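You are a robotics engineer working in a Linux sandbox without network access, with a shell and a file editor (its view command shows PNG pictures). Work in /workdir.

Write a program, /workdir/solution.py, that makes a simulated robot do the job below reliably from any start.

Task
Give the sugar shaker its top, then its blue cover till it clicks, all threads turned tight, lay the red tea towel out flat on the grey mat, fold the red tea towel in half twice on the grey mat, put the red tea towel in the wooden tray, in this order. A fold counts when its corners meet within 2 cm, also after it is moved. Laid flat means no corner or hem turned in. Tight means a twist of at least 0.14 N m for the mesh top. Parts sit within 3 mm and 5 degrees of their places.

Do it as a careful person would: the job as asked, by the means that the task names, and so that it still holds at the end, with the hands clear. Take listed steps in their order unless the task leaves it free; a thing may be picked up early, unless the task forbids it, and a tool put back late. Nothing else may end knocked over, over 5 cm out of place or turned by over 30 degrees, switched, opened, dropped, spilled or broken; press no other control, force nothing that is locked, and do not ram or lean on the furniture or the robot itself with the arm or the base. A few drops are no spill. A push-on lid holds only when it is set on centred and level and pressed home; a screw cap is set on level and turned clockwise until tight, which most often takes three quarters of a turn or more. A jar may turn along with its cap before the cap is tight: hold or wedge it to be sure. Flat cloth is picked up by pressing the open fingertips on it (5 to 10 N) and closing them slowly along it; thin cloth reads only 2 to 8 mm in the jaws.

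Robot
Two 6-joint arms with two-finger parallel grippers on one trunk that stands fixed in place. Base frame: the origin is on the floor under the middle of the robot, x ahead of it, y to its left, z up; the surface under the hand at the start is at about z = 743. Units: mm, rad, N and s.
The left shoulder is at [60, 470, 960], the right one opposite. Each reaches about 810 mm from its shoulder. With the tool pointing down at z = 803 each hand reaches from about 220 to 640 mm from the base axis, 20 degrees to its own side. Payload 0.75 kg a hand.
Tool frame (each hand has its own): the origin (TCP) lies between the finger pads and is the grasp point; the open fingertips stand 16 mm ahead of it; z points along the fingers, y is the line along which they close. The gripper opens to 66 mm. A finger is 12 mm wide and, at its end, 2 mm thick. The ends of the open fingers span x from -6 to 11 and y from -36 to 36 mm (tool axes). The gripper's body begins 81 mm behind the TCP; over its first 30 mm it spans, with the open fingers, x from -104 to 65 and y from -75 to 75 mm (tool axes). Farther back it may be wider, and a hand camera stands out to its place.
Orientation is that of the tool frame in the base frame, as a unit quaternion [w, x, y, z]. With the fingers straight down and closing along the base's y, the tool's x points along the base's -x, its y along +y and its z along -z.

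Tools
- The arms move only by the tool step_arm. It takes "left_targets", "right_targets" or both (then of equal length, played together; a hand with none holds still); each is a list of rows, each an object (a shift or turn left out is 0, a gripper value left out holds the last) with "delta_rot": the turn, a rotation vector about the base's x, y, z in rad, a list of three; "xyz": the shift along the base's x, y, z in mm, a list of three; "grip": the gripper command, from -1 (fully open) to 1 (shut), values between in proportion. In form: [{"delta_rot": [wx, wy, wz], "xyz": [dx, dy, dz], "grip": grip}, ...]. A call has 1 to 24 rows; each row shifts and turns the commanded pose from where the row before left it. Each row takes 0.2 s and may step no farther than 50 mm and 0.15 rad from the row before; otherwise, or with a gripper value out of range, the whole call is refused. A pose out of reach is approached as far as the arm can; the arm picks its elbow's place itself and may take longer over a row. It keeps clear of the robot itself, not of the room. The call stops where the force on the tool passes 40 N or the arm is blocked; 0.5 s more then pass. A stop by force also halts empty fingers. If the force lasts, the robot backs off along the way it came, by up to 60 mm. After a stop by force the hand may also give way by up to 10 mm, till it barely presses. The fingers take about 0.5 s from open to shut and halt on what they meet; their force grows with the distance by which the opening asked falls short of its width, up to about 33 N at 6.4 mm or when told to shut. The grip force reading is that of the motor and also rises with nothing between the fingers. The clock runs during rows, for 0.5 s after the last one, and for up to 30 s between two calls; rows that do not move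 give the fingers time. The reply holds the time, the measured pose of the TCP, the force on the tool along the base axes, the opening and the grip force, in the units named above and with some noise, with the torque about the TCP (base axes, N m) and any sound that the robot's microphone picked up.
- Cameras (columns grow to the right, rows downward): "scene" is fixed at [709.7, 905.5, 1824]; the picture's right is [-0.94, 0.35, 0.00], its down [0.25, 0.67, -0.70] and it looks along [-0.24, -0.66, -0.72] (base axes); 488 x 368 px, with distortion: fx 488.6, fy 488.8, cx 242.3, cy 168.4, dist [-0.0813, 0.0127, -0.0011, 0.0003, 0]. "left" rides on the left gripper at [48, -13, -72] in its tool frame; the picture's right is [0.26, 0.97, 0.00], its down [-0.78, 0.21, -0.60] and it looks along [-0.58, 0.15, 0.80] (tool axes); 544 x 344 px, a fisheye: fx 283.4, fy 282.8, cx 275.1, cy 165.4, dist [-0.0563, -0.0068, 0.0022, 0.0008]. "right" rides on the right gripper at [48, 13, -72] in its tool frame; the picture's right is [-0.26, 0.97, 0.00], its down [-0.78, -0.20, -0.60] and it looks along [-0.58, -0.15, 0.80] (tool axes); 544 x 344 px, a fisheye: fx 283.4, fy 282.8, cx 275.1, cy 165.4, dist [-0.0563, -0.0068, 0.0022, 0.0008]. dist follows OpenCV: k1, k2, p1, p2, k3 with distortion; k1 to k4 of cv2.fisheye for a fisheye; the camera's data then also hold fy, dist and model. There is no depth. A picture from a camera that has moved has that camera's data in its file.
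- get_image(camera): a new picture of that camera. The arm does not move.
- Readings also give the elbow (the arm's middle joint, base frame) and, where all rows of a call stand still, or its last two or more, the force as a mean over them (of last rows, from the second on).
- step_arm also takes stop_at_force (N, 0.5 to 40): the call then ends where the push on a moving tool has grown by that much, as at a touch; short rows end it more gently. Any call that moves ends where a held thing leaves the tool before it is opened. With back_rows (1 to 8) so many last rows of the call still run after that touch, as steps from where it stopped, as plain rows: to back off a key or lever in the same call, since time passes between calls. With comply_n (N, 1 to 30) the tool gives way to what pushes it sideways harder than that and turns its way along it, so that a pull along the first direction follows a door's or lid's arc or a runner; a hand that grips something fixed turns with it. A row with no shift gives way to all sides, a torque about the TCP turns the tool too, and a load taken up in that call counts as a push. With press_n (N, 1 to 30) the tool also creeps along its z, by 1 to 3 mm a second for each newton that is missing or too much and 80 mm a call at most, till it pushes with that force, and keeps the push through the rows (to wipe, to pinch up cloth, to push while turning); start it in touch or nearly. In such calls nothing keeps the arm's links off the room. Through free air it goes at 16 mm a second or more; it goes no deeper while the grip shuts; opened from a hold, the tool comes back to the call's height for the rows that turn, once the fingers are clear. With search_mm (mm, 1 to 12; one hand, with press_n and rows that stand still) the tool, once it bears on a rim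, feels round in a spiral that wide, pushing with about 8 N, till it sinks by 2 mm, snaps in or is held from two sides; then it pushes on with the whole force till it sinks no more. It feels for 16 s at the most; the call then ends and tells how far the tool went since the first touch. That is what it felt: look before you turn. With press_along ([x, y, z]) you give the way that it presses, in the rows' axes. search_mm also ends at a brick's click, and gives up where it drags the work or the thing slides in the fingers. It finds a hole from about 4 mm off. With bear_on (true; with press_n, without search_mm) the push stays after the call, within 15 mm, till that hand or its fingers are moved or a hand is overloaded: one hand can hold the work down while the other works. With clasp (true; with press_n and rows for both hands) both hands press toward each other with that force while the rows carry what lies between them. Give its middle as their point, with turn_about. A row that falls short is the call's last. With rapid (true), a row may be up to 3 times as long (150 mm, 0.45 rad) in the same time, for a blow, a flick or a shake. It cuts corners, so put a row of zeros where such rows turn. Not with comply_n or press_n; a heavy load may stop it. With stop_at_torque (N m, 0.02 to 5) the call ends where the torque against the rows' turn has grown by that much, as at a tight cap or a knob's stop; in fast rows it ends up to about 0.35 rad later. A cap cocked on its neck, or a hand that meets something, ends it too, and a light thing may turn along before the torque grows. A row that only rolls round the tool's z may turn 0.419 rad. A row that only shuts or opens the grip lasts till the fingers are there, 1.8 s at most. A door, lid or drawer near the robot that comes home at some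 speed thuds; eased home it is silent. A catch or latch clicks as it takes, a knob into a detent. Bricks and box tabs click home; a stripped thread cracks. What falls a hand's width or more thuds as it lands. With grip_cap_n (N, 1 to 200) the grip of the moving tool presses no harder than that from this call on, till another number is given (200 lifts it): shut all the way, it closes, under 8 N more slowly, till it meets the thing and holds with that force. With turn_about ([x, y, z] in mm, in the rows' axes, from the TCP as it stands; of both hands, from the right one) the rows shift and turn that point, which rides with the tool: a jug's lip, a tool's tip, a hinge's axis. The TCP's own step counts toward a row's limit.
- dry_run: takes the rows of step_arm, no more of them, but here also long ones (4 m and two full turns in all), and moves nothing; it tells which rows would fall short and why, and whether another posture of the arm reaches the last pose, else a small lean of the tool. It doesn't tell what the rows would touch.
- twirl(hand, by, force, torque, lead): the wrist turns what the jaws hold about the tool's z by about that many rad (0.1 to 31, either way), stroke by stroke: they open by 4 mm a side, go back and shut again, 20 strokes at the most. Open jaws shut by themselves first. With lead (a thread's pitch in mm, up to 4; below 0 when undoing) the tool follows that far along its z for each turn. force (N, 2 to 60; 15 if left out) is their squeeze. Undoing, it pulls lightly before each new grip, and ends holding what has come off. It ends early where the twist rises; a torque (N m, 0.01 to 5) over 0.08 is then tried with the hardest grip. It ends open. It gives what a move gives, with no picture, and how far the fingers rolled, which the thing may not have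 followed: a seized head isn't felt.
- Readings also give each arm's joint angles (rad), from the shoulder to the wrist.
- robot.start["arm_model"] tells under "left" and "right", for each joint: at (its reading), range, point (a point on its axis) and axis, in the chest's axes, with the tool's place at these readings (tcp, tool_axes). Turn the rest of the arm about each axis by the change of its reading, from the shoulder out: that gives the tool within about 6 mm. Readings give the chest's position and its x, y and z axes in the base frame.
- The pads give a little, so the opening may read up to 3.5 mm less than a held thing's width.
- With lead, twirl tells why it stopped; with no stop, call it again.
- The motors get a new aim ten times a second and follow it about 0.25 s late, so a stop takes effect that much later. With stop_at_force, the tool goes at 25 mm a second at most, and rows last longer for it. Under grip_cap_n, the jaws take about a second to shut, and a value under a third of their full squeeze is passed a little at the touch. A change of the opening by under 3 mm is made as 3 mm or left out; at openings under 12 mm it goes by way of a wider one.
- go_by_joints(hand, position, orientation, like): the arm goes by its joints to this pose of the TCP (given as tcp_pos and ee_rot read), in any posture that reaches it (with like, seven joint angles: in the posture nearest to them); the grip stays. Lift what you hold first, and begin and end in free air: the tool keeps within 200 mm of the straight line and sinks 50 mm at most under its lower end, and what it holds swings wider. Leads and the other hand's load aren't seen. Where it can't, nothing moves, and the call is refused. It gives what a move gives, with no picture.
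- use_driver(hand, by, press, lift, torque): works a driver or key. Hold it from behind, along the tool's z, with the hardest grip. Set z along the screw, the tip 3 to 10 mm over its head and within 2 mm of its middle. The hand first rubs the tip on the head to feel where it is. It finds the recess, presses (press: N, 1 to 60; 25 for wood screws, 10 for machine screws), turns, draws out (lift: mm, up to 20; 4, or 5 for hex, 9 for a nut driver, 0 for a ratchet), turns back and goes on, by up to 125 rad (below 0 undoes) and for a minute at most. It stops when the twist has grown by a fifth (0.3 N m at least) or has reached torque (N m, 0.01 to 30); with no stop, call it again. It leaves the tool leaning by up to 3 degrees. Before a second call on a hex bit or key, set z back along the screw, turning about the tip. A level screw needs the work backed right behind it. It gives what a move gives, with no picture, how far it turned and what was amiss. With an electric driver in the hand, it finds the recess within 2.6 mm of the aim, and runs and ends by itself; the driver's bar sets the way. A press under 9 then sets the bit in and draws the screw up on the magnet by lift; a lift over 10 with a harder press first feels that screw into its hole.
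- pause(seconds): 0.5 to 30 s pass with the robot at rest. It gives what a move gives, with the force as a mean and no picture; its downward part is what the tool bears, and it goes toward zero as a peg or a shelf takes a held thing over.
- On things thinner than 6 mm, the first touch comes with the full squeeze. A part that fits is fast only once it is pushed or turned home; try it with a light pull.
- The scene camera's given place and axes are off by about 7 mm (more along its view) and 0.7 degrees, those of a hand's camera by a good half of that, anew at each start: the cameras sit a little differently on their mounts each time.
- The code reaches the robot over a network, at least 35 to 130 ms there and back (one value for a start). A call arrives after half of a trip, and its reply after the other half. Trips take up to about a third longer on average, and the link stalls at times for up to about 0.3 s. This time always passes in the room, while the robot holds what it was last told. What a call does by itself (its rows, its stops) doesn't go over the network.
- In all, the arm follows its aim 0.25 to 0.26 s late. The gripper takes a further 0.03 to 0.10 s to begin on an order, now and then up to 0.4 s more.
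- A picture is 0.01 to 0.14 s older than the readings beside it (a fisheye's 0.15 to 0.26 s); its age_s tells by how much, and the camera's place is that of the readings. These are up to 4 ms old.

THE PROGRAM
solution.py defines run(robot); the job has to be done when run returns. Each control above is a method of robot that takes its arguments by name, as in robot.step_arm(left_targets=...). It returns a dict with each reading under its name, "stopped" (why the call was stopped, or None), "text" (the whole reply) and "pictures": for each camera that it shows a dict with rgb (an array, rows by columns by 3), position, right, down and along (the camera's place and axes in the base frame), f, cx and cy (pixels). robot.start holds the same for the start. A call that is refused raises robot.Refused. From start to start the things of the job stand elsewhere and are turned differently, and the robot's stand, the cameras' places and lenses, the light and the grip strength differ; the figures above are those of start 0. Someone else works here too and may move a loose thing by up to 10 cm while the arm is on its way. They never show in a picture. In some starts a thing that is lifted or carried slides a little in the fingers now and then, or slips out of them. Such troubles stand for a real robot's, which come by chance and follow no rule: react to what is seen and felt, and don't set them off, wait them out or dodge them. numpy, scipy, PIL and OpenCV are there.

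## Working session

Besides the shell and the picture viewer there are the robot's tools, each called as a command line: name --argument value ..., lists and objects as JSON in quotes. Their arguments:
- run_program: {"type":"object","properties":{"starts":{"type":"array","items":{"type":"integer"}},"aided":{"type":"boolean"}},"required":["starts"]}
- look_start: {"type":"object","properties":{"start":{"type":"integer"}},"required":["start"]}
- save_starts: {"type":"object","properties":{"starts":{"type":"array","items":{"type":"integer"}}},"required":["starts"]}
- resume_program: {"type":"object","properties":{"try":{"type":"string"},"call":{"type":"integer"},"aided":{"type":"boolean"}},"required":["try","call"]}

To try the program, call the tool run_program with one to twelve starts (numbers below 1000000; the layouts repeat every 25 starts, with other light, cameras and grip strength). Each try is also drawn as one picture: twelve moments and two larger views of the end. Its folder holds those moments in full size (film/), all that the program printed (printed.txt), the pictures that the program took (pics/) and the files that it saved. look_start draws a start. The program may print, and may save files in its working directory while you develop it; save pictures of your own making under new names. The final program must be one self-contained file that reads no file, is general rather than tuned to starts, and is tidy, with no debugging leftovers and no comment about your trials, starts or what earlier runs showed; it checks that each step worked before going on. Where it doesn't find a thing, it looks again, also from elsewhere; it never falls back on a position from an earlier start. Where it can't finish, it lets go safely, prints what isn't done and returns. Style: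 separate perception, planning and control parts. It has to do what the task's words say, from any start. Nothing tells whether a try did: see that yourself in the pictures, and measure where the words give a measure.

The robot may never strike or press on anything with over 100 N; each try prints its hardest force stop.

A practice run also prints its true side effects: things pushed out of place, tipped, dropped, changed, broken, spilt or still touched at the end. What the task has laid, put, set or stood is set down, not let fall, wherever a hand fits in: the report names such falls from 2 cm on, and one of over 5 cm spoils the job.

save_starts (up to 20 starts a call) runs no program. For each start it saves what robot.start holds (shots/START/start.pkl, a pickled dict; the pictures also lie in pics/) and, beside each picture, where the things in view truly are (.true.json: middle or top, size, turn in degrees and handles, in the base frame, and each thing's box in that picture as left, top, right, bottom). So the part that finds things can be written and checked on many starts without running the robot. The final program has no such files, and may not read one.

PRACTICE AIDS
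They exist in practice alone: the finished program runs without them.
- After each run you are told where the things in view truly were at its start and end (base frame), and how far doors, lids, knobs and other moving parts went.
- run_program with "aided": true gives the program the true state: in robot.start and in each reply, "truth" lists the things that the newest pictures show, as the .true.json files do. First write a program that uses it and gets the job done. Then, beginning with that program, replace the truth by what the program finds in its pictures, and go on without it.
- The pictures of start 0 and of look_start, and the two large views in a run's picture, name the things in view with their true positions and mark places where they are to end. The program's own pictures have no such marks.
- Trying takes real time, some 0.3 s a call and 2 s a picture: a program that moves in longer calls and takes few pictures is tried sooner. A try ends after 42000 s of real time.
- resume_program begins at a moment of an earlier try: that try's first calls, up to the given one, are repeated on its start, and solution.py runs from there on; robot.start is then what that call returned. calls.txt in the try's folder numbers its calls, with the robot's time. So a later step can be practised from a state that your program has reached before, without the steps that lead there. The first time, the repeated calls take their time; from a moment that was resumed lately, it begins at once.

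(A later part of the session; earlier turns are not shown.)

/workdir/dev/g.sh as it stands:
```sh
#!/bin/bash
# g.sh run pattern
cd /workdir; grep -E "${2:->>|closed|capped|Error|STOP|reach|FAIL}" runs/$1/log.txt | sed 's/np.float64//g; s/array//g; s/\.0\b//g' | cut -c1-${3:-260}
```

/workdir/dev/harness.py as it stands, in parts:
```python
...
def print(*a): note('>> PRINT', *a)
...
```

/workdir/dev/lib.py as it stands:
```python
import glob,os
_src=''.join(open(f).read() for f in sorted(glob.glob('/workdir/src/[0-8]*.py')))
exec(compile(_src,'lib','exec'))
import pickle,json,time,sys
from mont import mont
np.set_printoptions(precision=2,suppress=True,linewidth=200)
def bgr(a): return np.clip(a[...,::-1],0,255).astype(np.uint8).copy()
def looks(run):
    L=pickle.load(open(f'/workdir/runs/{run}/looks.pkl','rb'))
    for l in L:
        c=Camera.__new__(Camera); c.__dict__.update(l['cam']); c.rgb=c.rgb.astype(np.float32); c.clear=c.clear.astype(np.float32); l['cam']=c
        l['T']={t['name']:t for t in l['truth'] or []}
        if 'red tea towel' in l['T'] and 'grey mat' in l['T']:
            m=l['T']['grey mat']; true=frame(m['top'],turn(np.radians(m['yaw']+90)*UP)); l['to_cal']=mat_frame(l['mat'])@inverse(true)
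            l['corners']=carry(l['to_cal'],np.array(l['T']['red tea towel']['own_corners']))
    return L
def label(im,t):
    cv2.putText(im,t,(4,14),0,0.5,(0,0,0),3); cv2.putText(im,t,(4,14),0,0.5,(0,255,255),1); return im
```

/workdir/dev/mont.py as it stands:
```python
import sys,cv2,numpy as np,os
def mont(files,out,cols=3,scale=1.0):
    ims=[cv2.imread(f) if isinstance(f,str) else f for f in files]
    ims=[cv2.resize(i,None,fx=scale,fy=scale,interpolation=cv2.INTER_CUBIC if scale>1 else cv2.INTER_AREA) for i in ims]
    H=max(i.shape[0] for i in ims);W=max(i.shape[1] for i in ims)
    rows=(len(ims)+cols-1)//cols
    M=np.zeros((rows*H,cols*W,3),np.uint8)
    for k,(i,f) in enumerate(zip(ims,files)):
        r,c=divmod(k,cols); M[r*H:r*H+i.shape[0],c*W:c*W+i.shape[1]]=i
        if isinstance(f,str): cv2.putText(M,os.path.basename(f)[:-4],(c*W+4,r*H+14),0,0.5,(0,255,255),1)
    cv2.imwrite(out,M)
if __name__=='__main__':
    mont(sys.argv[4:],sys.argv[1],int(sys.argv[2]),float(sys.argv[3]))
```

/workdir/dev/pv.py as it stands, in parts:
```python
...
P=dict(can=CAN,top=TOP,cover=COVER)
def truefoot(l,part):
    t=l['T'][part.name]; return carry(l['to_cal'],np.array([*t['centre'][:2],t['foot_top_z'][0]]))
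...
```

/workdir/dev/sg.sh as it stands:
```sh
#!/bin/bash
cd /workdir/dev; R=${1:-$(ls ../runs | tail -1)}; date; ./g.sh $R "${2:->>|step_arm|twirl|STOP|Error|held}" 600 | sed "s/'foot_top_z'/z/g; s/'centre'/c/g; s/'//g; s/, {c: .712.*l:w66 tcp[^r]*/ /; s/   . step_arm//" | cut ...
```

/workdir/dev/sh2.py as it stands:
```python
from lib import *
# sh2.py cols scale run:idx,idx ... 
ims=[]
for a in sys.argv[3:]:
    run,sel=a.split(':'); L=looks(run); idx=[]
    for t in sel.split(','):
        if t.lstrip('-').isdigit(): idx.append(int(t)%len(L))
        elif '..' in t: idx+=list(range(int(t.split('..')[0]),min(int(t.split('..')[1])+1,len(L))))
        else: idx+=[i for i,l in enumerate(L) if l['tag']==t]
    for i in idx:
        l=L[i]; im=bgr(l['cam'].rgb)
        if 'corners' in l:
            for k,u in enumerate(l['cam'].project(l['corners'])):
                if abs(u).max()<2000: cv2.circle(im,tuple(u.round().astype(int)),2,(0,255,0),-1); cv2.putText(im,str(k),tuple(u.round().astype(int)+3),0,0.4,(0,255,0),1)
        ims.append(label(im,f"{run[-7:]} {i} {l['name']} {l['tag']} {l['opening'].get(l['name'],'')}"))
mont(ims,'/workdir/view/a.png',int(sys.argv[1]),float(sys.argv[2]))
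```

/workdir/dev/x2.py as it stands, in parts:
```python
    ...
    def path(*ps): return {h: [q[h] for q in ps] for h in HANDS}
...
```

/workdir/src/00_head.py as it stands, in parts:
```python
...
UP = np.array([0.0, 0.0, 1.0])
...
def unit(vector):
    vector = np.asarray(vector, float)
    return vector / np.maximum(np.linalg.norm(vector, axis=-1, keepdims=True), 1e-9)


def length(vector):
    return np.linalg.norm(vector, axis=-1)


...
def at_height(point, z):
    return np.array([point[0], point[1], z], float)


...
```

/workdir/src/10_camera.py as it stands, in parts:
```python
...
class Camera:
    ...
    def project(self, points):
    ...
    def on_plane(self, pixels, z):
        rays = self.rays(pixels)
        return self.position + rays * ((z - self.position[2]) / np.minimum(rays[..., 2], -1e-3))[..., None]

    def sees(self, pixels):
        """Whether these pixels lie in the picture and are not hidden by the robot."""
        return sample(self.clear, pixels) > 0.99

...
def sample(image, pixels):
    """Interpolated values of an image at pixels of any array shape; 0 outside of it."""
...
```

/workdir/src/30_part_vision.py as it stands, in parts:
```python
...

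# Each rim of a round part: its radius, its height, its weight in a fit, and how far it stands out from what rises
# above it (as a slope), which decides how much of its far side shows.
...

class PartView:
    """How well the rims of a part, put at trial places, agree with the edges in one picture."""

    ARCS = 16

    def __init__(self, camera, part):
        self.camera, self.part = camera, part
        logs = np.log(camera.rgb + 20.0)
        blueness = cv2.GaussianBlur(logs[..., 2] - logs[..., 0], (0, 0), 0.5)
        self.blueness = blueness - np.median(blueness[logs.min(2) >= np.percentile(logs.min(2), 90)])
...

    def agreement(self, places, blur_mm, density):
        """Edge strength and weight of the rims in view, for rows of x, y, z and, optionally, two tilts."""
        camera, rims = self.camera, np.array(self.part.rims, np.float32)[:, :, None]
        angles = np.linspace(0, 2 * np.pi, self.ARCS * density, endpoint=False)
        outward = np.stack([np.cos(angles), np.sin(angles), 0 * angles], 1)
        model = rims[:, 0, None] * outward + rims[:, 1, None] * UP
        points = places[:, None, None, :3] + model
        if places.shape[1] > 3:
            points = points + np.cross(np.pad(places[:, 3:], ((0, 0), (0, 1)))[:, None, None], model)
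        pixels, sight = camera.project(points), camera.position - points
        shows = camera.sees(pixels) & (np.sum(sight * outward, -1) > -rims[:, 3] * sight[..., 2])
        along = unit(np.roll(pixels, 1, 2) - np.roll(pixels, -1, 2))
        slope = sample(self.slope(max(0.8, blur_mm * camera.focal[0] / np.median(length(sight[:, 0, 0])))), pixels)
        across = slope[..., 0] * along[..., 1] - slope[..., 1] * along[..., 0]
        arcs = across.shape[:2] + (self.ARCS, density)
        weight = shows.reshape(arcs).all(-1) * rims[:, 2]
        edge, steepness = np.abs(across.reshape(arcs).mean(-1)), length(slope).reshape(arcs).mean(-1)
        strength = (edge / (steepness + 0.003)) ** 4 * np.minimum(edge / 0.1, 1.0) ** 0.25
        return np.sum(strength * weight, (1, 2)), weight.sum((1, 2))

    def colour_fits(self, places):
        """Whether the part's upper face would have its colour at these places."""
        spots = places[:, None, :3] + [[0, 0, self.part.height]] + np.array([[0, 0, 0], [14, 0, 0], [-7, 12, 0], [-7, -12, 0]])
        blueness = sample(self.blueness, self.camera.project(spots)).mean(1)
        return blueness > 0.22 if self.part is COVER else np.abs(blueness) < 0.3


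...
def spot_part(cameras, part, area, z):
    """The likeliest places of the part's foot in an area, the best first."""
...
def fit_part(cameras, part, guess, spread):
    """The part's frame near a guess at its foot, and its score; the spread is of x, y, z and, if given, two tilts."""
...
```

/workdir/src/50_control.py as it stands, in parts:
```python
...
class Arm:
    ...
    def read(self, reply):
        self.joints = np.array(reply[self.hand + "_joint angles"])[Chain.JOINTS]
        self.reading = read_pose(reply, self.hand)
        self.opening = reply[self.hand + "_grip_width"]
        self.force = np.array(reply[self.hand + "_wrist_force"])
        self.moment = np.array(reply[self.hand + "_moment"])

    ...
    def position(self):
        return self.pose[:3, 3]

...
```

View /workdir/view/a.png

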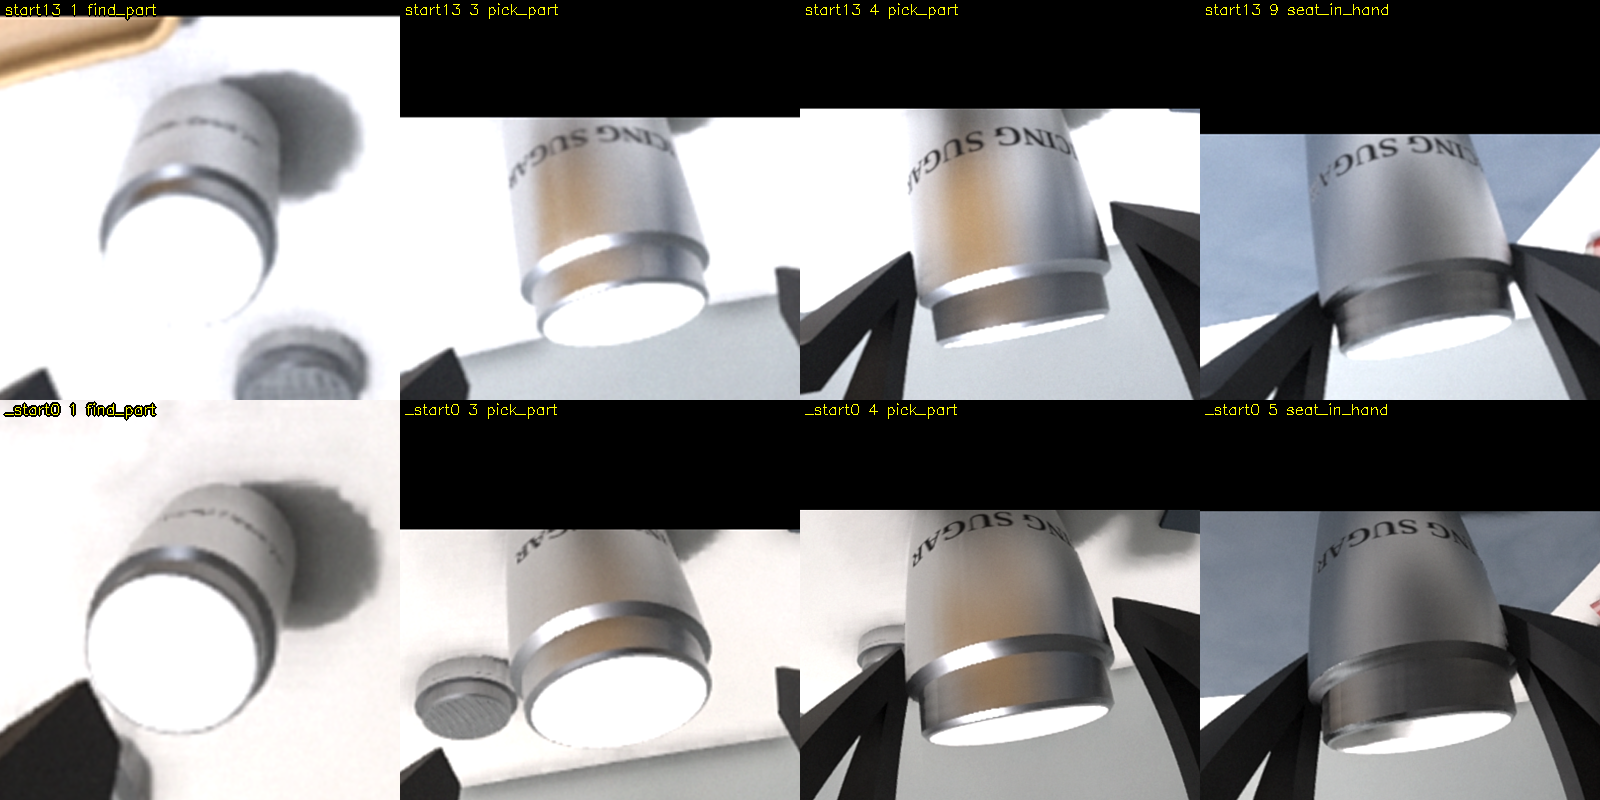

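```bash
cd /workdir/dev; cat > pv2.py <<'EOF'
from lib import *
from pv import *
# rectified side view of a part: plane through axis facing the camera
ims=[]
for a in sys.argv[1:]:
    run,sel,part=a.split(':'); L=looks(run); part=P[part]
    for i in map(int,sel.split(',')):
        l=L[i]; c=l['cam']; f=truefoot(l,part); u=unit(at_height(c.position-f,0)); s=np.cross(UP,u)
        zz,ss=np.meshgrid(np.arange(100,20,-0.2),np.arange(-40,40,0.2),indexing='ij')
        d=length((c.position-f)[:2]); off=27**2/d
        pts=f+ss[...,None]*s+zz[...,None]*UP+off*u
        im=bgr(sample(c.rgb,c.project(pts))*1.1)
        for z in range(30,100,10): cv2.line(im,(0,int((100-z)*5)),(12,int((100-z)*5)),(0,255,0),1); cv2.putText(im,str(z),(14,int((100-z)*5)+4),0,0.4,(0,255,0),1)
        hw=27*np.sqrt(1-(27/d)**2)
        for x in (-hw,hw): cv2.line(im,(int((40+x)*5),300),(int((40+x)*5),399),(0,255,0),1)
        print(a,i,'d',d,'cam z',c.position[2]-f[2])
        ims.append(label(im,f"{run[-7:]} {i} {l['tag']}"))
mont(ims,'/workdir/view/a.png',4,1.0)
EOF
python3 pv2.py 033_start13:3,4:can 033_start0:3,4:can; python3 - <<'EOF'
import sys; sys.path.insert(0,'/workdir/dev')
from lib import *
for r in ('033_start0','033_start19'):
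    print(r,[(i,l['name'][0],l['tag']) for i,l in enumerate(looks(r))])
EOF
```

```text
033_start13:3,4:can 3 d 138.13893083999298 cam z 129.58170706309681
033_start13:3,4:can 4 d 90.83171687708335 cam z 85.73628476785075
033_start0:3,4:can 3 d 99.49615019154383 cam z 135.03876201984644
033_start0:3,4:can 4 d 71.24747599610485 cam z 90.17951515964535
033_start0 [(0, 's', 'search_targets'), (1, 'r', 'find_part'), (2, 'r', 'find_part'), (3, 'r', 'pick_part'), (4, 'r', 'pick_part'), (5, 'r', 'seat_in_hand'), (6, 'r', 'can'), (7, 's', 'search_targets'), (8, 'r', 'find_part'), (9, 'r', 'find_part'), (10, 'r', 'find_part'), (11, 'r', 'find_part'), (12, 'r', 'pick_part'), (13, 'r', 'pick_part'), (14, 'r', 'seat_in_hand'), (15, 'r', 'top'), (16, 'r', 'pick_part'), (17, 'r', 'pick_part'), (18, 'r', 'set_on'), (19, 'r', 'set_on'), (20, 'r', 'seat_in_hand'), (21, 'r', 'turned'), (22, 'r', 'tight'), (23, 'l', 'tight'), (24, 'r', 'seat_in_hand'), (25, 'r', 'screw_on_top'), (26, 's', 'search_targets'), (27, 'l', 'find_part'), (28, 'l', 'find_part'), (29, 'l', 'pick_part'), (30, 'l', 'pick_part'), (31, 'l', 'seat_in_hand'), (32, 'l', 'cover'), (33, 'l', 'pick_part'), (34, 'l', 'pick_part'), (35, 'l', 'set_on'), (36, 'l', 'set_on'), (37, 'l', 'seat_in_hand'), (38, 'l', 'seated'), (39, 'l', 'click_on_cover'), (40, 'l', 'press'), (41, 'l', 'press'), (42, 'l', 'press'), (43, 'l', 'press'), (44, 'l', 'click_on_cover'), (45, 'l', 'find_part'), (46, 'l', 'find_part'), (47, 'r', 'pick_part'), (48, 'r', 'pick_part'), (49, 'r', 'seat_in_hand'), (50, 'r', 'home')]
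033_start19 [(0, 's', 'search_targets'), (1, 'r', 'find_part'), (2, 'r', 'find_part'), (3, 'r', 'pick_part'), (4, 'r', 'pick_part'), (5, 'r', 'seat_in_hand'), (6, 'r', 'can'), (7, 's', 'search_targets'), (8, 'r', 'find_part'), (9, 'r', 'find_part'), (10, 'r', 'find_part'), (11, 'r', 'find_part'), (12, 'r', 'find_part'), (13, 'r', 'find_part'), (14, 'r', 'pick_part'), (15, 'r', 'pick_part'), (16, 'r', 'seat_in_hand'), (17, 'r', 'top'), (18, 'r', 'pick_part'), (19, 'r', 'pick_part'), (20, 'r', 'set_on'), (21, 'r', 'set_on'), (22, 'r', 'seat_in_hand'), (23, 'r', 'turned'), (24, 'r', 'tight'), (25, 'l', 'tight'), (26, 'r', 'seat_in_hand'), (27, 'r', 'screw_on_top'), (28, 's', 'search_targets'), (29, 'l', 'find_part'), (30, 'l', 'find_part'), (31, 'l', 'pick_part'), (32, 'l', 'pick_part'), (33, 'l', 'seat_in_hand'), (34, 'l', 'cover'), (35, 'l', 'pick_part'), (36, 'l', 'pick_part'), (37, 'l', 'set_on'), (38, 'l', 'set_on'), (39, 'l', 'seat_in_hand'), (40, 'l', 'seated'), (41, 'l', 'click_on_cover'), (42, 'l', 'press'), (43, 'l', 'press'), (44, 'l', 'press'), (45, 'l', 'press'), (46, 'l', 'click_on_cover'), (47, 'l', 'find_part'), (48, 'l', 'find_part'), (49, 'r', 'pick_part'), (50, 'r', 'pick_part'), (51, 'r', 'seat_in_hand'), (52, 'r', 'home')]
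```

View /workdir/view/a.png

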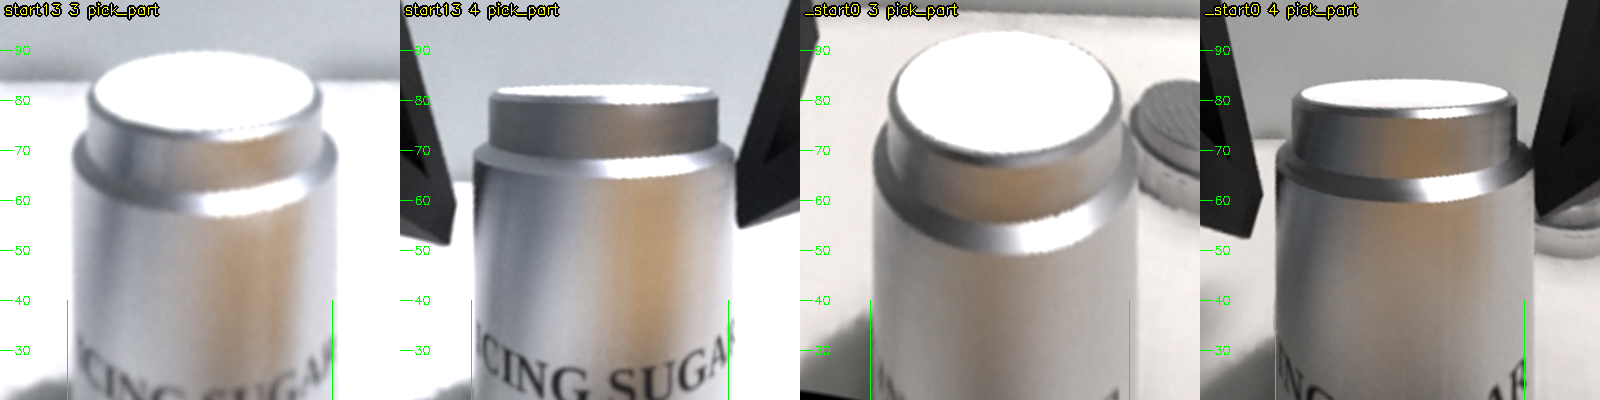

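```bash
cd /workdir; python3 - <<'EOF'
p='src/30_part_vision.py'; s=open(p).read()
a=s.index('# Each rim of a round part'); b=s.index('class PartView')
s=s[:a]+'''# A rim of a round part has a radius, a height, a weight in a fit, and a slope by which it stands out from what rises
# above it, which decides how much of its far side shows. A stretch of wall has a radius, two heights and a weight.
Part = collections.namedtuple("Part", "name height grip_depth good_fit rims walls")
CAN = Part("shaker can", 82.0, 32.0, 0.48,
           [(22.8, 82.0, 3.0, 99.0), (24.0, 72.0, 1.5, 0.1), (27.0, 69.3, 1.5, 0.0), (27.0, 0.5, 0.7, -0.2)],
           [(24.0, 73.0, 80.0, 4.0), (27.0, 56.0, 67.0, 3.0), (27.0, 40.0, 55.0, 3.0), (27.0, 15.0, 38.0, 3.0)])
TOP = Part("mesh top", 21.0, 18.5, 0.42,
           [(23.2, 21.0, 2.0, 99.0), (28.0, 0.0, 1.5, 0.0), (28.0, 12.5, 1.0, 0.5), (24.4, 20.0, 1.0, 1.2),
            (24.4, 13.0, 1.0, 0.0)], [(28.0, 1.0, 11.5, 2.0), (24.4, 14.0, 19.5, 1.0)])
COVER = Part("blue cover", 13.0, 10.5, 0.45, [(27.5, 12.5, 2.0, 99.0), (28.0, 0.0, 1.5, 0.0)], [(28.0, 1.0, 11.5, 2.0)])


'''+s[b:]
a=s.index('    def agreement'); b=s.index('    def colour_fits')
s=s[:a]+'''    def rim_arcs(self, feet, density):
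        """For each foot, short arcs of the rims as seen from it, and the weights of those that face the camera."""
        rims = np.repeat(np.array(self.part.rims), self.ARCS, 0)[:, :, None]
        angles = np.tile(np.linspace(0, 2 * np.pi, self.ARCS * density, endpoint=False), len(self.part.rims))
        outward = np.stack([np.cos(angles), np.sin(angles), 0 * angles], 1).reshape(-1, density, 3)
        arcs = rims[:, 0, None] * outward + rims[:, 1, None] * UP
        sight = (self.camera.position - feet)[:, None] - arcs.mean(1)
        shows = np.sum(sight * outward.mean(1), -1) > -rims[:, 3, 0] * sight[..., 2] + 8.0
        return np.broadcast_to(arcs, (len(feet),) + arcs.shape), shows * rims[:, 2, 0]

    def wall_lines(self, feet, density):
        """The same for the walls' outlines."""
        walls = np.repeat(np.array(self.part.walls), 2, 0)
        sight = (self.camera.position - feet)[:, None, :2]
        share = walls[:, 0] / length(sight)
        angles = np.arctan2(sight[..., 1], sight[..., 0]) + np.arccos(np.minimum(share, 1)) * np.resize([1, -1], len(walls))
        lines = (walls[:, :1] * np.stack([np.cos(angles), np.sin(angles), 0 * angles], -1))[:, :, None]
        steepness = (self.camera.position - feet)[:, 2:] - walls[:, 2]
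        return (lines + np.linspace(walls[:, 1], walls[:, 2], density).T[..., None] * UP,
                (share < 0.8) * walls[:, 3] / np.hypot(1, steepness / length(sight)))

    def agreement(self, places, blur_mm, density):
        """Edge strength and weight of the outline in view, for rows of x, y, z and, optionally, two tilts."""
        camera, feet = self.camera, places[:, :3]
        model, weight = (np.concatenate(pair, 1) for pair in zip(self.rim_arcs(feet, density), self.wall_lines(feet, density)))
        if places.shape[1] > 3:
            model = model + np.cross(np.pad(places[:, 3:], ((0, 0), (0, 1)))[:, None, None], model)
        pixels = camera.project(feet[:, None, None] + model)
        weight = weight * camera.sees(pixels).all(-1)
        along = unit(np.gradient(pixels, axis=2))
        distance = np.median(length(camera.position - feet - self.part.height * UP))
        slope = sample(self.slope(max(0.8, blur_mm * camera.focal[0] / distance)), pixels)
        edge = np.abs(np.mean(slope[..., 0] * along[..., 1] - slope[..., 1] * along[..., 0], -1))
        strength = (edge / (length(slope).mean(-1) + 0.003)) ** 4 * np.minimum(edge / 0.1, 1.0) ** 0.25
        return np.sum(strength * weight, 1), weight.sum(1)

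'''+s[b:]
s=s.replace('How well the rims of a part, put at trial places, agree with','How well the outline of a part, put at trial places, agrees with')
s=s.rstrip('\n')+'\n'
open(p,'w').write(s)
EOF
cd dev; cat > p5.py <<'EOF'
from lib import *
from pv import truefoot
np.set_printoptions(precision=1)
rng=np.random.default_rng(1)
runs=sys.argv[2:]
want=sys.argv[1]
for run in runs:
    L=looks(run)
    for i,l in enumerate(L):
        if l['name']=='scene' or l['tag'] not in ('pick_part','seat_in_hand','find_part','screw_on_top','click_on_cover'): continue
        c=l['cam']
        for part in (CAN,TOP,COVER):
            if want not in part.name: continue
            f=truefoot(l,part)
            if part is not COVER and any(length((truefoot(l,p)-f)[:2])<20 and truefoot(l,p)[2]>f[2]+5 for p in (TOP,COVER) if p is not part): continue
            if l['tag']!='find_part' and length((f-l['poses'][l['name']][:3,3])[:2])>75: continue
            if not c.sees(c.project((f+part.height*UP)[None]))[0] or length(f-c.position)>450: continue
            res=[fit_part([c],part,f+np.r_[rng.normal(0,3,2),rng.normal(0,0.7)],(4,4,1.5) if l['tag']!='seat_in_hand' else (4,4,5,.08,.08)) for k in range(2)]
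            print(run[-7:],i,l['tag'][:9],part.name[-5:],f"d{length(f-c.position):.0f}",*[f"{s:.2f} {p[:3,3]-f}"+(f" t{np.degrees(np.arccos(p[2,2])):.1f}/{l['T'][part.name]['tilt']}" if l['tag']=='seat_in_hand' else '') for p,s in res])
EOF
time python3 p5.py can 033_start0 033_start13 033_start19 032_start0 032_start13 032_start19
```

```text
_start0 1 find_part r can d274 0.79 [-0.5 -1.2 -2. ] 0.78 [-0.6 -1.1 -1.8]
_start0 2 find_part r can d268 0.81 [-0.4 -1.3 -1.9] 0.81 [-0.4 -1.2 -1.8]
_start0 3 pick_part r can d168 0.69 [ 0.4 -1.  -2.1] 0.69 [-0.  -0.9 -1.9]
_start0 4 pick_part r can d115 0.74 [-1.6 -1.1 -0.7] 0.73 [-1.5 -0.9 -0.8]
_start0 5 seat_in_h r can d118 0.73 [1.  0.6 1.6] t2.5/2 0.74 [1.5 0.7 1.5] t2.6/2
_start0 8 find_part r can d298 0.76 [0.4 0.7 0.2] 0.76 [ 0.3  0.8 -0.1]
_start0 9 find_part r can d300 0.73 [ 1.   1.1 -0.1] 0.73 [ 1.   1.3 -0.5]
start13 1 find_part r can d305 0.66 [-0.4 -1.8 -2.7] 0.67 [-0.2 -1.9 -3.1]
start13 2 find_part r can d309 0.62 [-0.  -0.6 -2.7] 0.62 [-0.1 -0.6 -2.7]
start13 3 pick_part r can d189 0.72 [ 0.9 -0.9 -0.9] 0.72 [ 0.6 -0.9 -0.7]
start13 4 pick_part r can d125 0.65 [ 0.4 -0.7 -0.2] 0.66 [-1.4 -0.7 -0. ]
start13 5 find_part r can d300 0.68 [-0.8 -1.7 -2.5] 0.68 [-0.7 -1.8 -2.5]
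start13 6 find_part r can d291 0.60 [-0.2 -1.4  1.7] 0.60 [-0.1 -0.8 -1.6]
start13 7 pick_part r can d190 0.66 [ 0.4 -1.5 -1. ] 0.66 [ 0.1 -1.6 -0.8]
start13 8 pick_part r can d128 0.72 [-1.1 -1.8  0.1] 0.72 [-1.1 -1.9  0. ]
start13 9 seat_in_h r can d141 0.61 [6.7 3.  1.9] t0.5/2 0.68 [ 4.9 -1.3  2.6] t1.9/2
start19 1 find_part r can d314 0.74 [ 0.2 -1.1 -1.3] 0.74 [ 1.  -1.5 -2.4]
start19 2 find_part r can d300 0.72 [ 1.1 -0.5 -2.6] 0.73 [ 1.5 -0.4 -3.2]
start19 3 pick_part r can d179 0.73 [ 2.1 -0.5 -2.9] 0.73 [ 1.7 -0.6 -2.7]
start19 4 pick_part r can d127 0.80 [ 0.8 -0.5 -1.7] 0.80 [ 0.8 -0.5 -1.6]
start19 5 seat_in_h r can d130 0.84 [2.1 0.1 3. ] t2.8/3 0.83 [2.2 0.4 3. ] t2.9/3
start19 8 find_part r can d310 0.76 [ 0.9  1.  -0.8] 0.76 [0.7 0.4 0.3]
start19 9 find_part r can d311 0.72 [ 0.8  1.4 -1. ] 0.72 [ 0.7  1.4 -1.1]
real	0m3.442s
user	0m3.323s
sys	0m0.271s
```

```bash
cd /workdir/dev; python3 p5.py top 033_start0 033_start19; python3 p5.py cover 033_start0 033_start19
```

```text
_start0 2 find_part h top d316 0.62 [-1.6 -0.8  0. ] 0.62 [-1.4 -1.  -0.2]
_start0 10 find_part h top d303 0.59 [-1.6  0.4 -0.2] 0.59 [-1.8  0.4  0.1]
_start0 11 find_part h top d299 0.62 [-1.4 -0.5 -0.4] 0.63 [-1.2 -0.6 -0.7]
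_start0 12 pick_part h top d116 0.64 [-4.8 -0.3  0.7] 0.64 [-4.8 -0.3  0.7]
_start0 13 pick_part h top d86 0.69 [-2.1 -0.7 -0.4] 0.70 [-2.3 -0.6 -0.3]
_start0 14 seat_in_h h top d84 0.66 [ 0.1 -0.1  0. ] t1.2/0 0.65 [-0.1 -0.3  0.2] t1.2/0
_start0 16 pick_part h top d117 0.68 [ 0.3  0.8 -0.5] 0.68 [ 0.3  0.8 -0.3]
_start0 17 pick_part h top d86 0.62 [0.3 0.5 0.1] 0.62 [0.5 0.6 0.3]
_start0 20 seat_in_h h top d87 0.84 [0.5 0.7 0.7] t1.3/1 0.84 [0.4 0.6 0.5] t1.2/1
_start0 24 seat_in_h h top d88 0.68 [ 0.6 -0.   2.1] t3.2/3 0.69 [ 0.9 -0.2  1.8] t3.9/3
_start0 25 screw_on_ h top d121 0.60 [-0.6 -1.2 -0.7] 0.61 [-0.8 -1.2 -0.6]
start19 12 find_part h top d359 0.62 [-0.8 -1.  -1.9] 0.62 [-1.5 -1.  -0.9]
start19 13 find_part h top d358 0.65 [ 0.1 -1.2 -0.8] 0.65 [ 0.7 -1.  -1.5]
start19 14 pick_part h top d126 0.59 [ 1.2 -0.6 -2.5] 0.54 [-1.1 -1.5 -1.4]
start19 15 pick_part h top d93 0.73 [ 1.  -0.8 -2.2] 0.72 [ 0.8 -0.9 -2.2]
start19 16 seat_in_h h top d96 0.55 [ 1.1 -0.4  0.6] t1.1/1 0.55 [ 1.1 -0.3  0.5] t1.0/1
start19 18 pick_part h top d126 0.72 [ 0.1  1.3 -0.5] 0.71 [ 0.2  1.2 -0.3]
start19 19 pick_part h top d97 0.66 [ 0.3  1.  -0.1] 0.65 [-0.1  1.4 -1. ]
start19 22 seat_in_h h top d98 0.77 [-0.2  0.9  0.9] t0.9/1 0.78 [-0.3  0.9  1.1] t1.3/1
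start19 26 seat_in_h h top d101 0.72 [ 0.4 -0.5  2. ] t1.7/3 0.72 [ 0.4 -0.4  2. ] t1.6/3
start19 27 screw_on_ h top d136 0.56 [-0.2 -0.8  0.1] 0.56 [-0.1 -0.9 -0. ]
_start0 27 find_part cover d372 0.79 [ 0.7 -2.3  0.4] 0.79 [ 0.1 -2.1  0.8]
_start0 28 find_part cover d372 0.81 [ 3.6 -2.5  0.6] 0.81 [ 3.7 -2.4  0.4]
_start0 29 pick_part cover d128 0.81 [ 1.3 -3.   1.5] 0.81 [ 1.7 -3.2  1.2]
_start0 30 pick_part cover d102 0.73 [ 1.2 -2.8  1.5] 0.72 [ 1.7 -2.9  1.2]
_start0 31 seat_in_h cover d103 0.81 [ 2.9 -0.9  0.1] t3.0/1 0.81 [ 2.8 -0.9  0.2] t3.0/1
_start0 33 pick_part cover d132 0.88 [-0.6  0.2  2.4] 0.87 [-0.6 -0.2  1.8]
_start0 34 pick_part cover d109 0.88 [-0.7 -0.2  1.5] 0.88 [-0.7 -0.4  1.3]
_start0 37 seat_in_h cover d110 0.85 [-0.1 -0.1  0.3] t4.4/1 0.85 [-0.2 -0.1  0.4] t4.6/1
_start0 39 click_on_ cover d133 0.89 [-1.4 -0.3  1.2] 0.89 [-1.5 -0.3  1.3]
_start0 44 click_on_ cover d124 0.88 [-1.7  0.6  0.9] 0.88 [-1.8  0.5  0.9]
_start0 45 find_part cover d215 0.72 [-0.8 -1.2  0.3] 0.73 [-0.8 -1.1  0.5]
_start0 46 find_part cover d215 0.74 [-2.3  0.8  1.6] 0.74 [-2.2  0.9  1.7]
_start0 47 pick_part cover d106 0.77 [-0.4 -0.4 -0.6] 0.77 [-0.3 -0.3 -0.7]
_start0 48 pick_part cover d82 0.74 [-0.5 -0.6 -0.5] 0.74 [-0.4 -0.6 -0.6]
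_start0 49 seat_in_h cover d83 0.84 [-1.  -0.7 -2.2] t1.8/0 0.84 [-0.8 -0.7 -2.2] t2.2/0
start19 29 find_part cover d316 0.82 [ 1.1 -0.9 -0.3] 0.82 [ 1.5 -1.1 -1.4]
start19 30 find_part cover d320 0.83 [ 1.6 -0.9 -1.2] 0.83 [ 0.9 -0.8  0.2]
start19 31 pick_part cover d121 0.79 [ 1.8 -0.5  0.7] 0.79 [ 2.1 -0.6  0.1]
start19 32 pick_part cover d98 0.77 [ 2.  -0.5  0.5] 0.77 [ 1.7 -0.4  0.8]
start19 33 seat_in_h cover d99 0.81 [2.9 1.5 0.7] t3.0/1 0.79 [2.4 0.9 1. ] t2.6/1
start19 35 pick_part cover d127 0.88 [0.1 0.4 1.5] 0.89 [-0.1  0.6  2.1]
start19 36 pick_part cover d104 0.85 [-0.1  0.6  1. ] 0.85 [-0.   0.7  1.1]
start19 39 seat_in_h cover d104 0.84 [-0.7  0.3  0.2] t2.7/0 0.84 [-0.7  0.2  0.2] t2.7/0
start19 41 click_on_ cover d128 0.90 [-0.5  1.1  1.9] 0.90 [-0.4  1.   2. ]
start19 46 click_on_ cover d118 0.88 [-0.5  0.4  1.5] 0.88 [-0.4  0.5  1.6]
start19 47 find_part cover d209 0.73 [ 0.2 -1.   0.9] 0.74 [-0.  -0.7  1.7]
start19 48 find_part cover d209 0.74 [ 1.  -0.5  0.5] 0.74 [ 1.5 -0.3  0.1]
start19 49 pick_part cover d115 0.78 [ 0.4 -0.8  0.2] 0.78 [ 0.5 -0.6 -0.1]
start19 50 pick_part cover d94 0.76 [ 0.  -1.1  0.4] 0.76 [ 0.1 -1.   0.3]
start19 51 seat_in_h cover d93 0.81 [ 3.  -0.  -3.2] t3.5/0 0.76 [ 1.2  0.1 -2.1] t2.1/0
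```

```bash
cd /workdir/dev; ./g.sh 033_start0 '>> [a-eg-z]|heard|STOP|press_n|torque' 330 | sed 's/   . step_arm//' | head -60
```

```text
[50 66s] >> can r can [329, 6, 784] y-88 t0 z743; h top [704, -457, 750] y-82 t0 z740; cover [725, 241, 746] y-55 t0 z740; r:w65.9 [293.1  -7.7 858.7]
[79 110s] >> top r can [329, 6, 784] y-88 t0 z743; h top [372, -149, 753] y-37 t0 z743; cover [725, 241, 746] y-55 t0 z740; r:w65.9 [ 362.3 -157.8  798.1]
[100 134s]  {'press_n': 6} [3] 2.2s r p[329.5, 8.1, 838.1] F[-0.3, -0.2, 8.6] M[-0.41, -0.02, -0.04] w54.6 g33 
[100 134s] >> seated [-0.4  2.  77.3]
[101 140s]  {'press_n': 6} [22] 10.3s r p[329, 8, 835.2] F[-2.7, -5.7, 6] M[-0.13, -0.02, -0.01] w54.6 g33.3 
[101 140s] >> turned [-1.3  2.  74.4]
[103 141s] >> turned r can [329, 8, 784] y-96 t0 z743; h top [329, 8, 827] y8 t0 z817; cover [725, 241, 746] y-55 t0 z740; r:w54.6 [328.8   8.5 834.4]
[116 167s]  {'stop_at_torque': 0.26} [24] 13.6s r p[326.8, 5.2, 878.8] F[-0.3, 1.1, -3.8] M[0.01, 0.22, 0.04] w55 g32.8 
[117 169s]  {'stop_at_torque': 0.26} [13] 6.0s r p[327, 6.2, 874.6] F[-2.1, -2.4, -2.5] M[-0.01, -0.12, -0.27] w54.6 g31.7 stopped in row 6 (right hand): the torque grew by the amount asked; the commanded pose is now the measured one STOP:stopped in row 6 (right hand): the torque grew by the amount asked; the comman
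[122 174s] >> tight r can [327, 4, 825] y-96 t3 z782; h top [326, 6, 866] y137 t3 z854; cover [725, 241, 746] y-55 t0 z740; l:w65.5 [329.4 154.6 949.5] r:w54.6 [326.8   6.8 873.7]
[122 174s] >> tight True
[128 180s] >> top at [ 1.5 -3.3 71.8] [-0.5  0.5]
[151 212s] >> cover r can [332, 4, 784] y-95 t0 z743; h top [332, 4, 825] y137 t0 z815; cover [375, 133, 749] y-43 t0 z743; l:w65.5 [348.6 137.6 783.4]
[169 233s]  {'press_n': 8} [4] 4.3s l p[331.5, 4.6, 845] F[3.6, -4.3, 16.1] M[0.29, 0.19, 0.01] w54.2 g32 
[169 233s] >> seated [ 1.3 -0.5 13.7]
[171 234s] >> seated r can [331, 4, 784] y-95 t0 z743; h top [331, 4, 825] y137 t0 z815; cover [332, 3, 835] y-41 t1 z828; l:w54.2 [330.5   3.  846.7]
[175 238s] >> cover at [ 0.   0.3 86.1] [-2.6  2.1]
[179 244s]  {'press_n': 12} [6] 4.2s l p[332.6, 1.4, 856.6] F[2.9, -5, 16.7] M[0.24, 0.17, -0.02] w30 g0 
[181 245s] >> press r can [332, 4, 784] y-95 t0 z743; h top [332, 4, 825] y137 t0 z815; cover [332, 3, 835] y-41 t0 z829; l:w30 [331.5  -0.1 858.3]
[182 247s]  {'press_n': 18} [6] 4.1s l p[333.1, 0.8, 856] F[1.7, -1.7, 17.8] M[0.38, 0.23, 0.02] w30 g0.1 heard: snap 
[184 248s] >> press r can [332, 3, 784] y-95 t1 z743; h top [332, 3, 826] y138 t1 z815; cover [332, 2, 835] y-41 t1 z828; l:w30 [332.1  -0.7 857.7]
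[185 250s]  {'press_n': 24} [6] 5.0s l p[336, -1.2, 856.2] F[1.1, 1.4, 23.5] M[0.48, 0.29, -0.02] w30 g0.1 
[187 251s] >> press r can [335, 1, 784] y-95 t1 z743; h top [335, 0, 826] y138 t1 z815; cover [335, 0, 835] y-41 t1 z828; l:w30 [335.   -2.7 857.9]
[188 253s]  {'press_n': 30} [6] 4.8s l p[337.4, -3.3, 856.9] F[1, -1.7, 32.6] M[0.57, 0.26, -0.05] w30 g0 
[190 254s] >> press r can [335, 0, 785] y-95 t2 z743; h top [336, -2, 826] y138 t2 z814; cover [336, -2, 835] y-41 t2 z827; l:w30 [336.2  -4.8 858.6]
[195 258s] >> cover at [ 3.3 -1.5 85.5] [-0.5  1.7]
[216 289s] >> home r can [609, -383, 781] y-146 t0 z740; h top [609, -383, 822] y87 t0 z812; cover [609, -383, 832] y-92 t0 z825; r:w65.9 [ 588.6 -385.   867.2]
```

```bash
cd /workdir/runs; ls 033_start0; cat 033_start0/printed.txt | head; tail -5 033_start0/calls.txt; cd ../dev; python3 - <<'EOF'
from lib import *
L=looks('033_start0')
for t in L[-1]['truth']:
    if t['name'] in (CAN.name,TOP.name,COVER.name,'red tea towel','wooden tray'): print(t)
EOF
./g.sh 033_start19 '>> [a-eg-z]|heard|STOP|press_n|torque' 300 | sed 's/   . step_arm//' | head -60
```

```text
cal.pkl
calls.txt
film
film.png
log.txt
looks.pkl
pics
printed.txt
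solution.py
214 287.7 s step_arm
215 289.1 s step_arm
216 289.2 s get_image
217 290.2 s step_arm
218 292.4 s step_arm
{'name': 'shaker can', 'centre': [609.0, -383.0, 781.0], 'size': [54.0, 54.0, 82.0], 'yaw': -146.0, 'tilt': 0, 'foot_top_z': [740.0, 822.0]}
{'name': 'mesh top', 'centre': [609.0, -383.0, 822.0], 'size': [56.0, 56.0, 21.0], 'yaw': 87.0, 'tilt': 0, 'foot_top_z': [812.0, 833.0]}
{'name': 'blue cover', 'centre': [609.0, -383.0, 832.0], 'size': [56.0, 56.0, 13.0], 'yaw': -92.0, 'tilt': 0, 'foot_top_z': [825.0, 838.0]}
{'name': 'red tea towel', 'centre': [428.0, 341.0, 762.0], 'corners': [[376.0, 246.0, 752.0], [496.0, 242.0, 770.0], [521.0, 443.0, 760.0], [427.0, 458.0, 741.0]], 'top_z': 804.0, 'own_corners': [[390.0, 315.0, 742.0], [424.0, 227.0, 741.0], [496.0, 242.0, 770.0], [512.0, 443.0, 741.0]], 'lies_open': 0.26}
{'name': 'wooden tray', 'centre': [399.0, -454.0, 752.0], 'size': [220.0, 280.0, 25.0], 'yaw': -86.0, 'tilt': 0, 'foot_top_z': [740.0, 765.0]}
[46 57s] >> can r can [329, 5, 784] y-116 t0 z743; h top [736, -350, 750] y-62 t0 z740; cover [707, 240, 746] y-79 t0 z740; r:w66 [293.2  -6.  859.6]
[80 107s] >> top r can [329, 5, 784] y-116 t0 z743; h top [372, -150, 753] y-66 t0 z743; cover [707, 240, 746] y-79 t0 z740; r:w65.8 [ 340.3 -151.   798.1]
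[102 132s]  {'press_n': 6} [3] 2.0s r p[326, 8, 839.1] F[1.6, 2.5, 12] M[-0.42, -0.03, -0.05] w55 g32.7 
[102 132s] >> seated [-1.1  2.1 76.3]
[103 137s]  {'press_n': 6} [22] 8.9s r p[326.4, 8.3, 836.4] F[0.6, 0.6, 8.5] M[-0.06, -0.04, 0.03] w55 g32.7 
[103 137s] >> turned [-1.4  2.4 73.6]
[105 138s] >> turned r can [328, 7, 784] y-122 t0 z743; h top [328, 7, 827] y-21 t0 z817; cover [707, 240, 746] y-79 t0 z740; r:w55 [323.4   7.5 834.8]
[118 166s]  {'stop_at_torque': 0.26} [24] 14.2s r p[324.2, 8.5, 880.9] F[-3.5, -3.8, 0.1] M[0.09, 0.14, 0.06] w54.5 g33.1 
[119 167s]  {'stop_at_torque': 0.26} [13] 4.6s r p[324.4, 8.3, 877.9] F[2.9, 5.3, 0] M[-0.24, 0.14, -0.26] w54.5 g32.5 stopped in row 5 (right hand): the torque grew by the amount asked; the commanded pose is now the measured one STOP:stopped in row 5 (right hand): the torque grew by th
[124 171s] >> tight r can [326, 5, 823] y-120 t3 z780; h top [325, 7, 864] y112 t3 z853; cover [707, 240, 746] y-79 t0 z740; l:w65.8 [322.5 154.3 948.7] r:w54.5 [321.8   7.9 876.3]
[124 171s] >> tight True
[130 177s] >> top at [ 0.8 -3.5 73.2] [-1.7 -2.6]
[153 208s] >> cover r can [331, 2, 784] y-121 t0 z743; h top [331, 2, 825] y112 t0 z815; cover [373, 147, 749] y-66 t0 z743; l:w65.5 [349.  154.  783.7]
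[175 233s]  {'press_n': 8} [4] 3.0s l p[326.4, -3.1, 845.6] F[-2.1, 4.4, 13] M[0.28, 0.21, 0] w55 g33.7 
[175 233s] >> seated [-1.1  1.8 13.5]
[177 234s] >> seated r can [329, 4, 784] y-121 t0 z743; h top [329, 4, 825] y112 t0 z815; cover [330, 3, 836] y-66 t0 z829; l:w55 [324.8   3.3 847.2]
[181 238s] >> cover at [-1.   2.5 87.2] [-2.1  1.9]
[185 244s]  {'press_n': 12} [6] 5.0s l p[327.3, -4.9, 857.8] F[-3.2, 3.9, 14] M[0.33, 0.18, 0] w30 g0.1 
[187 244s] >> press r can [329, 4, 784] y-121 t0 z743; h top [329, 4, 825] y112 t0 z815; cover [330, 3, 836] y-66 t0 z829; l:w30 [325.6   1.4 859.3]
[188 246s]  {'press_n': 18} [6] 3.7s l p[328.1, -6.4, 857.6] F[-2.3, 4.2, 20] M[0.37, 0.23, 0.01] w30 g0 heard: snap 
[190 247s] >> press r can [330, 3, 785] y-121 t2 z743; h top [330, 2, 826] y112 t2 z815; cover [330, 2, 835] y-66 t2 z828; l:w30 [326.5  -0.  859.1]
[191 249s]  {'press_n': 24} [6] 3.8s l p[329, -8.3, 858] F[-1.1, 3.3, 25.3] M[0.44, 0.27, -0.03] w30 g0.1 
[193 250s] >> press r can [330, 2, 785] y-121 t3 z743; h top [331, 0, 827] y112 t3 z814; cover [332, 0, 836] y-66 t3 z828; l:w30 [327.5  -1.9 859.4]
[194 252s]  {'press_n': 30} [6] 5.3s l p[330.7, -11.8, 859.3] F[-1.2, 0.3, 32] M[0.52, 0.34, 0.01] w30 g0 
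[196 253s] >> press r can [331, 0, 786] y-121 t5 z742; h top [333, -3, 827] y112 t5 z814; cover [333, -3, 836] y-66 t5 z827; l:w30 [329.1  -5.4 860.6]
[201 257s] >> cover at [-1.  2. 86.] [-0.9  2.1]
[222 287s] >> home r can [636, -298, 781] y-164 t0 z740; h top [636, -298, 822] y69 t0 z812; cover [636, -298, 832] y-109 t0 z825; r:w65.8 [ 611.8 -303.3  867.1]
```

```bash
cd /workdir/dev; cat > p6.py <<'EOF'
from lib import *
from pv import truefoot
np.set_printoptions(precision=0)
for run in sys.argv[1:]:
    L=looks(run); idx=[i for i,l in enumerate(L) if l['tag'] in ('find_part','locate','look_for')][::2]
    for i in idx:
        cams=[L[i]['cam'],L[i+1]['cam']]; l=L[i]
        tgt=cams[0].on_plane(cams[0].centre,740.); area=np.repeat(tgt[:2],2)+[-200,160,-200,200]; out=[]
        for part,level in ((CAN,0),(TOP,0),(TOP,74),(COVER,0),(COVER,85)):
            f=truefoot(l,part); tr=0; fa=0
            for place in spot_part(cams,part,area,741.+level)[:4]:
                p,s=fit_part(cams,part,place,(3,3,2))
                if length(p[:3,3]-f)<12: tr=max(tr,s)
                else: fa=max(fa,s)
            out.append(f"{part.name[-3:]}{level} {tr:.2f}/{fa:.2f}")
        print(run[-7:],i,' | '.join(out))
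EOF
time python3 p6.py 033_start0 033_start13 033_start19
```

```text
_start0 1 can0 0.80/0.46 | top0 0.60/0.36 | top74 0.00/0.46 | ver0 0.00/0.00 | ver85 0.00/0.00
_start0 8 can0 0.74/0.29 | top0 0.00/0.34 | top74 0.00/0.51 | ver0 0.00/0.00 | ver85 0.00/0.00
_start0 10 can0 0.00/0.24 | top0 0.59/0.21 | top74 0.00/0.18 | ver0 0.00/0.00 | ver85 0.00/0.00
_start0 27 can0 0.00/0.27 | top0 0.00/0.18 | top74 0.00/0.22 | ver0 0.79/0.00 | ver85 0.00/0.16
_start0 45 can0 0.00/0.34 | top0 0.00/0.36 | top74 0.00/0.31 | ver0 0.00/0.30 | ver85 0.71/0.04
start13 1 can0 0.61/0.24 | top0 0.58/0.28 | top74 0.00/0.37 | ver0 0.00/0.00 | ver85 0.00/0.00
start13 5 can0 0.63/0.30 | top0 0.60/0.39 | top74 0.00/0.37 | ver0 0.00/0.00 | ver85 0.00/0.00
start13 10 can0 0.00/0.30 | top0 0.59/0.30 | top74 0.00/0.30 | ver0 0.00/0.00 | ver85 0.00/0.00
start13 13 can0 0.00/0.57 | top0 0.00/0.31 | top74 0.00/0.54 | ver0 0.00/0.00 | ver85 0.00/0.00
start19 1 can0 0.73/0.38 | top0 0.56/0.29 | top74 0.00/0.38 | ver0 0.00/0.00 | ver85 0.00/0.00
start19 8 can0 0.74/0.31 | top0 0.00/0.33 | top74 0.00/0.49 | ver0 0.00/0.00 | ver85 0.00/0.29
start19 10 can0 0.00/0.40 | top0 0.00/0.20 | top74 0.00/0.32 | ver0 0.00/0.00 | ver85 0.00/0.00
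start19 12 can0 0.00/0.22 | top0 0.60/0.22 | top74 0.00/0.20 | ver0 0.00/0.00 | ver85 0.00/0.00
start19 29 can0 0.00/0.26 | top0 0.00/0.23 | top74 0.00/0.18 | ver0 0.82/0.00 | ver85 0.00/0.14
start19 47 can0 0.00/0.39 | top0 0.00/0.34 | top74 0.00/0.32 | ver0 0.00/0.30 | ver85 0.73/0.00
real	0m52.179s
user	0m50.255s
sys	0m2.653s
```

```bash
cd /workdir/dev; python3 sh2.py 3 0.9 033_start13:1,13,14 033_start0:1,8,45
```

```text
(no output)
```

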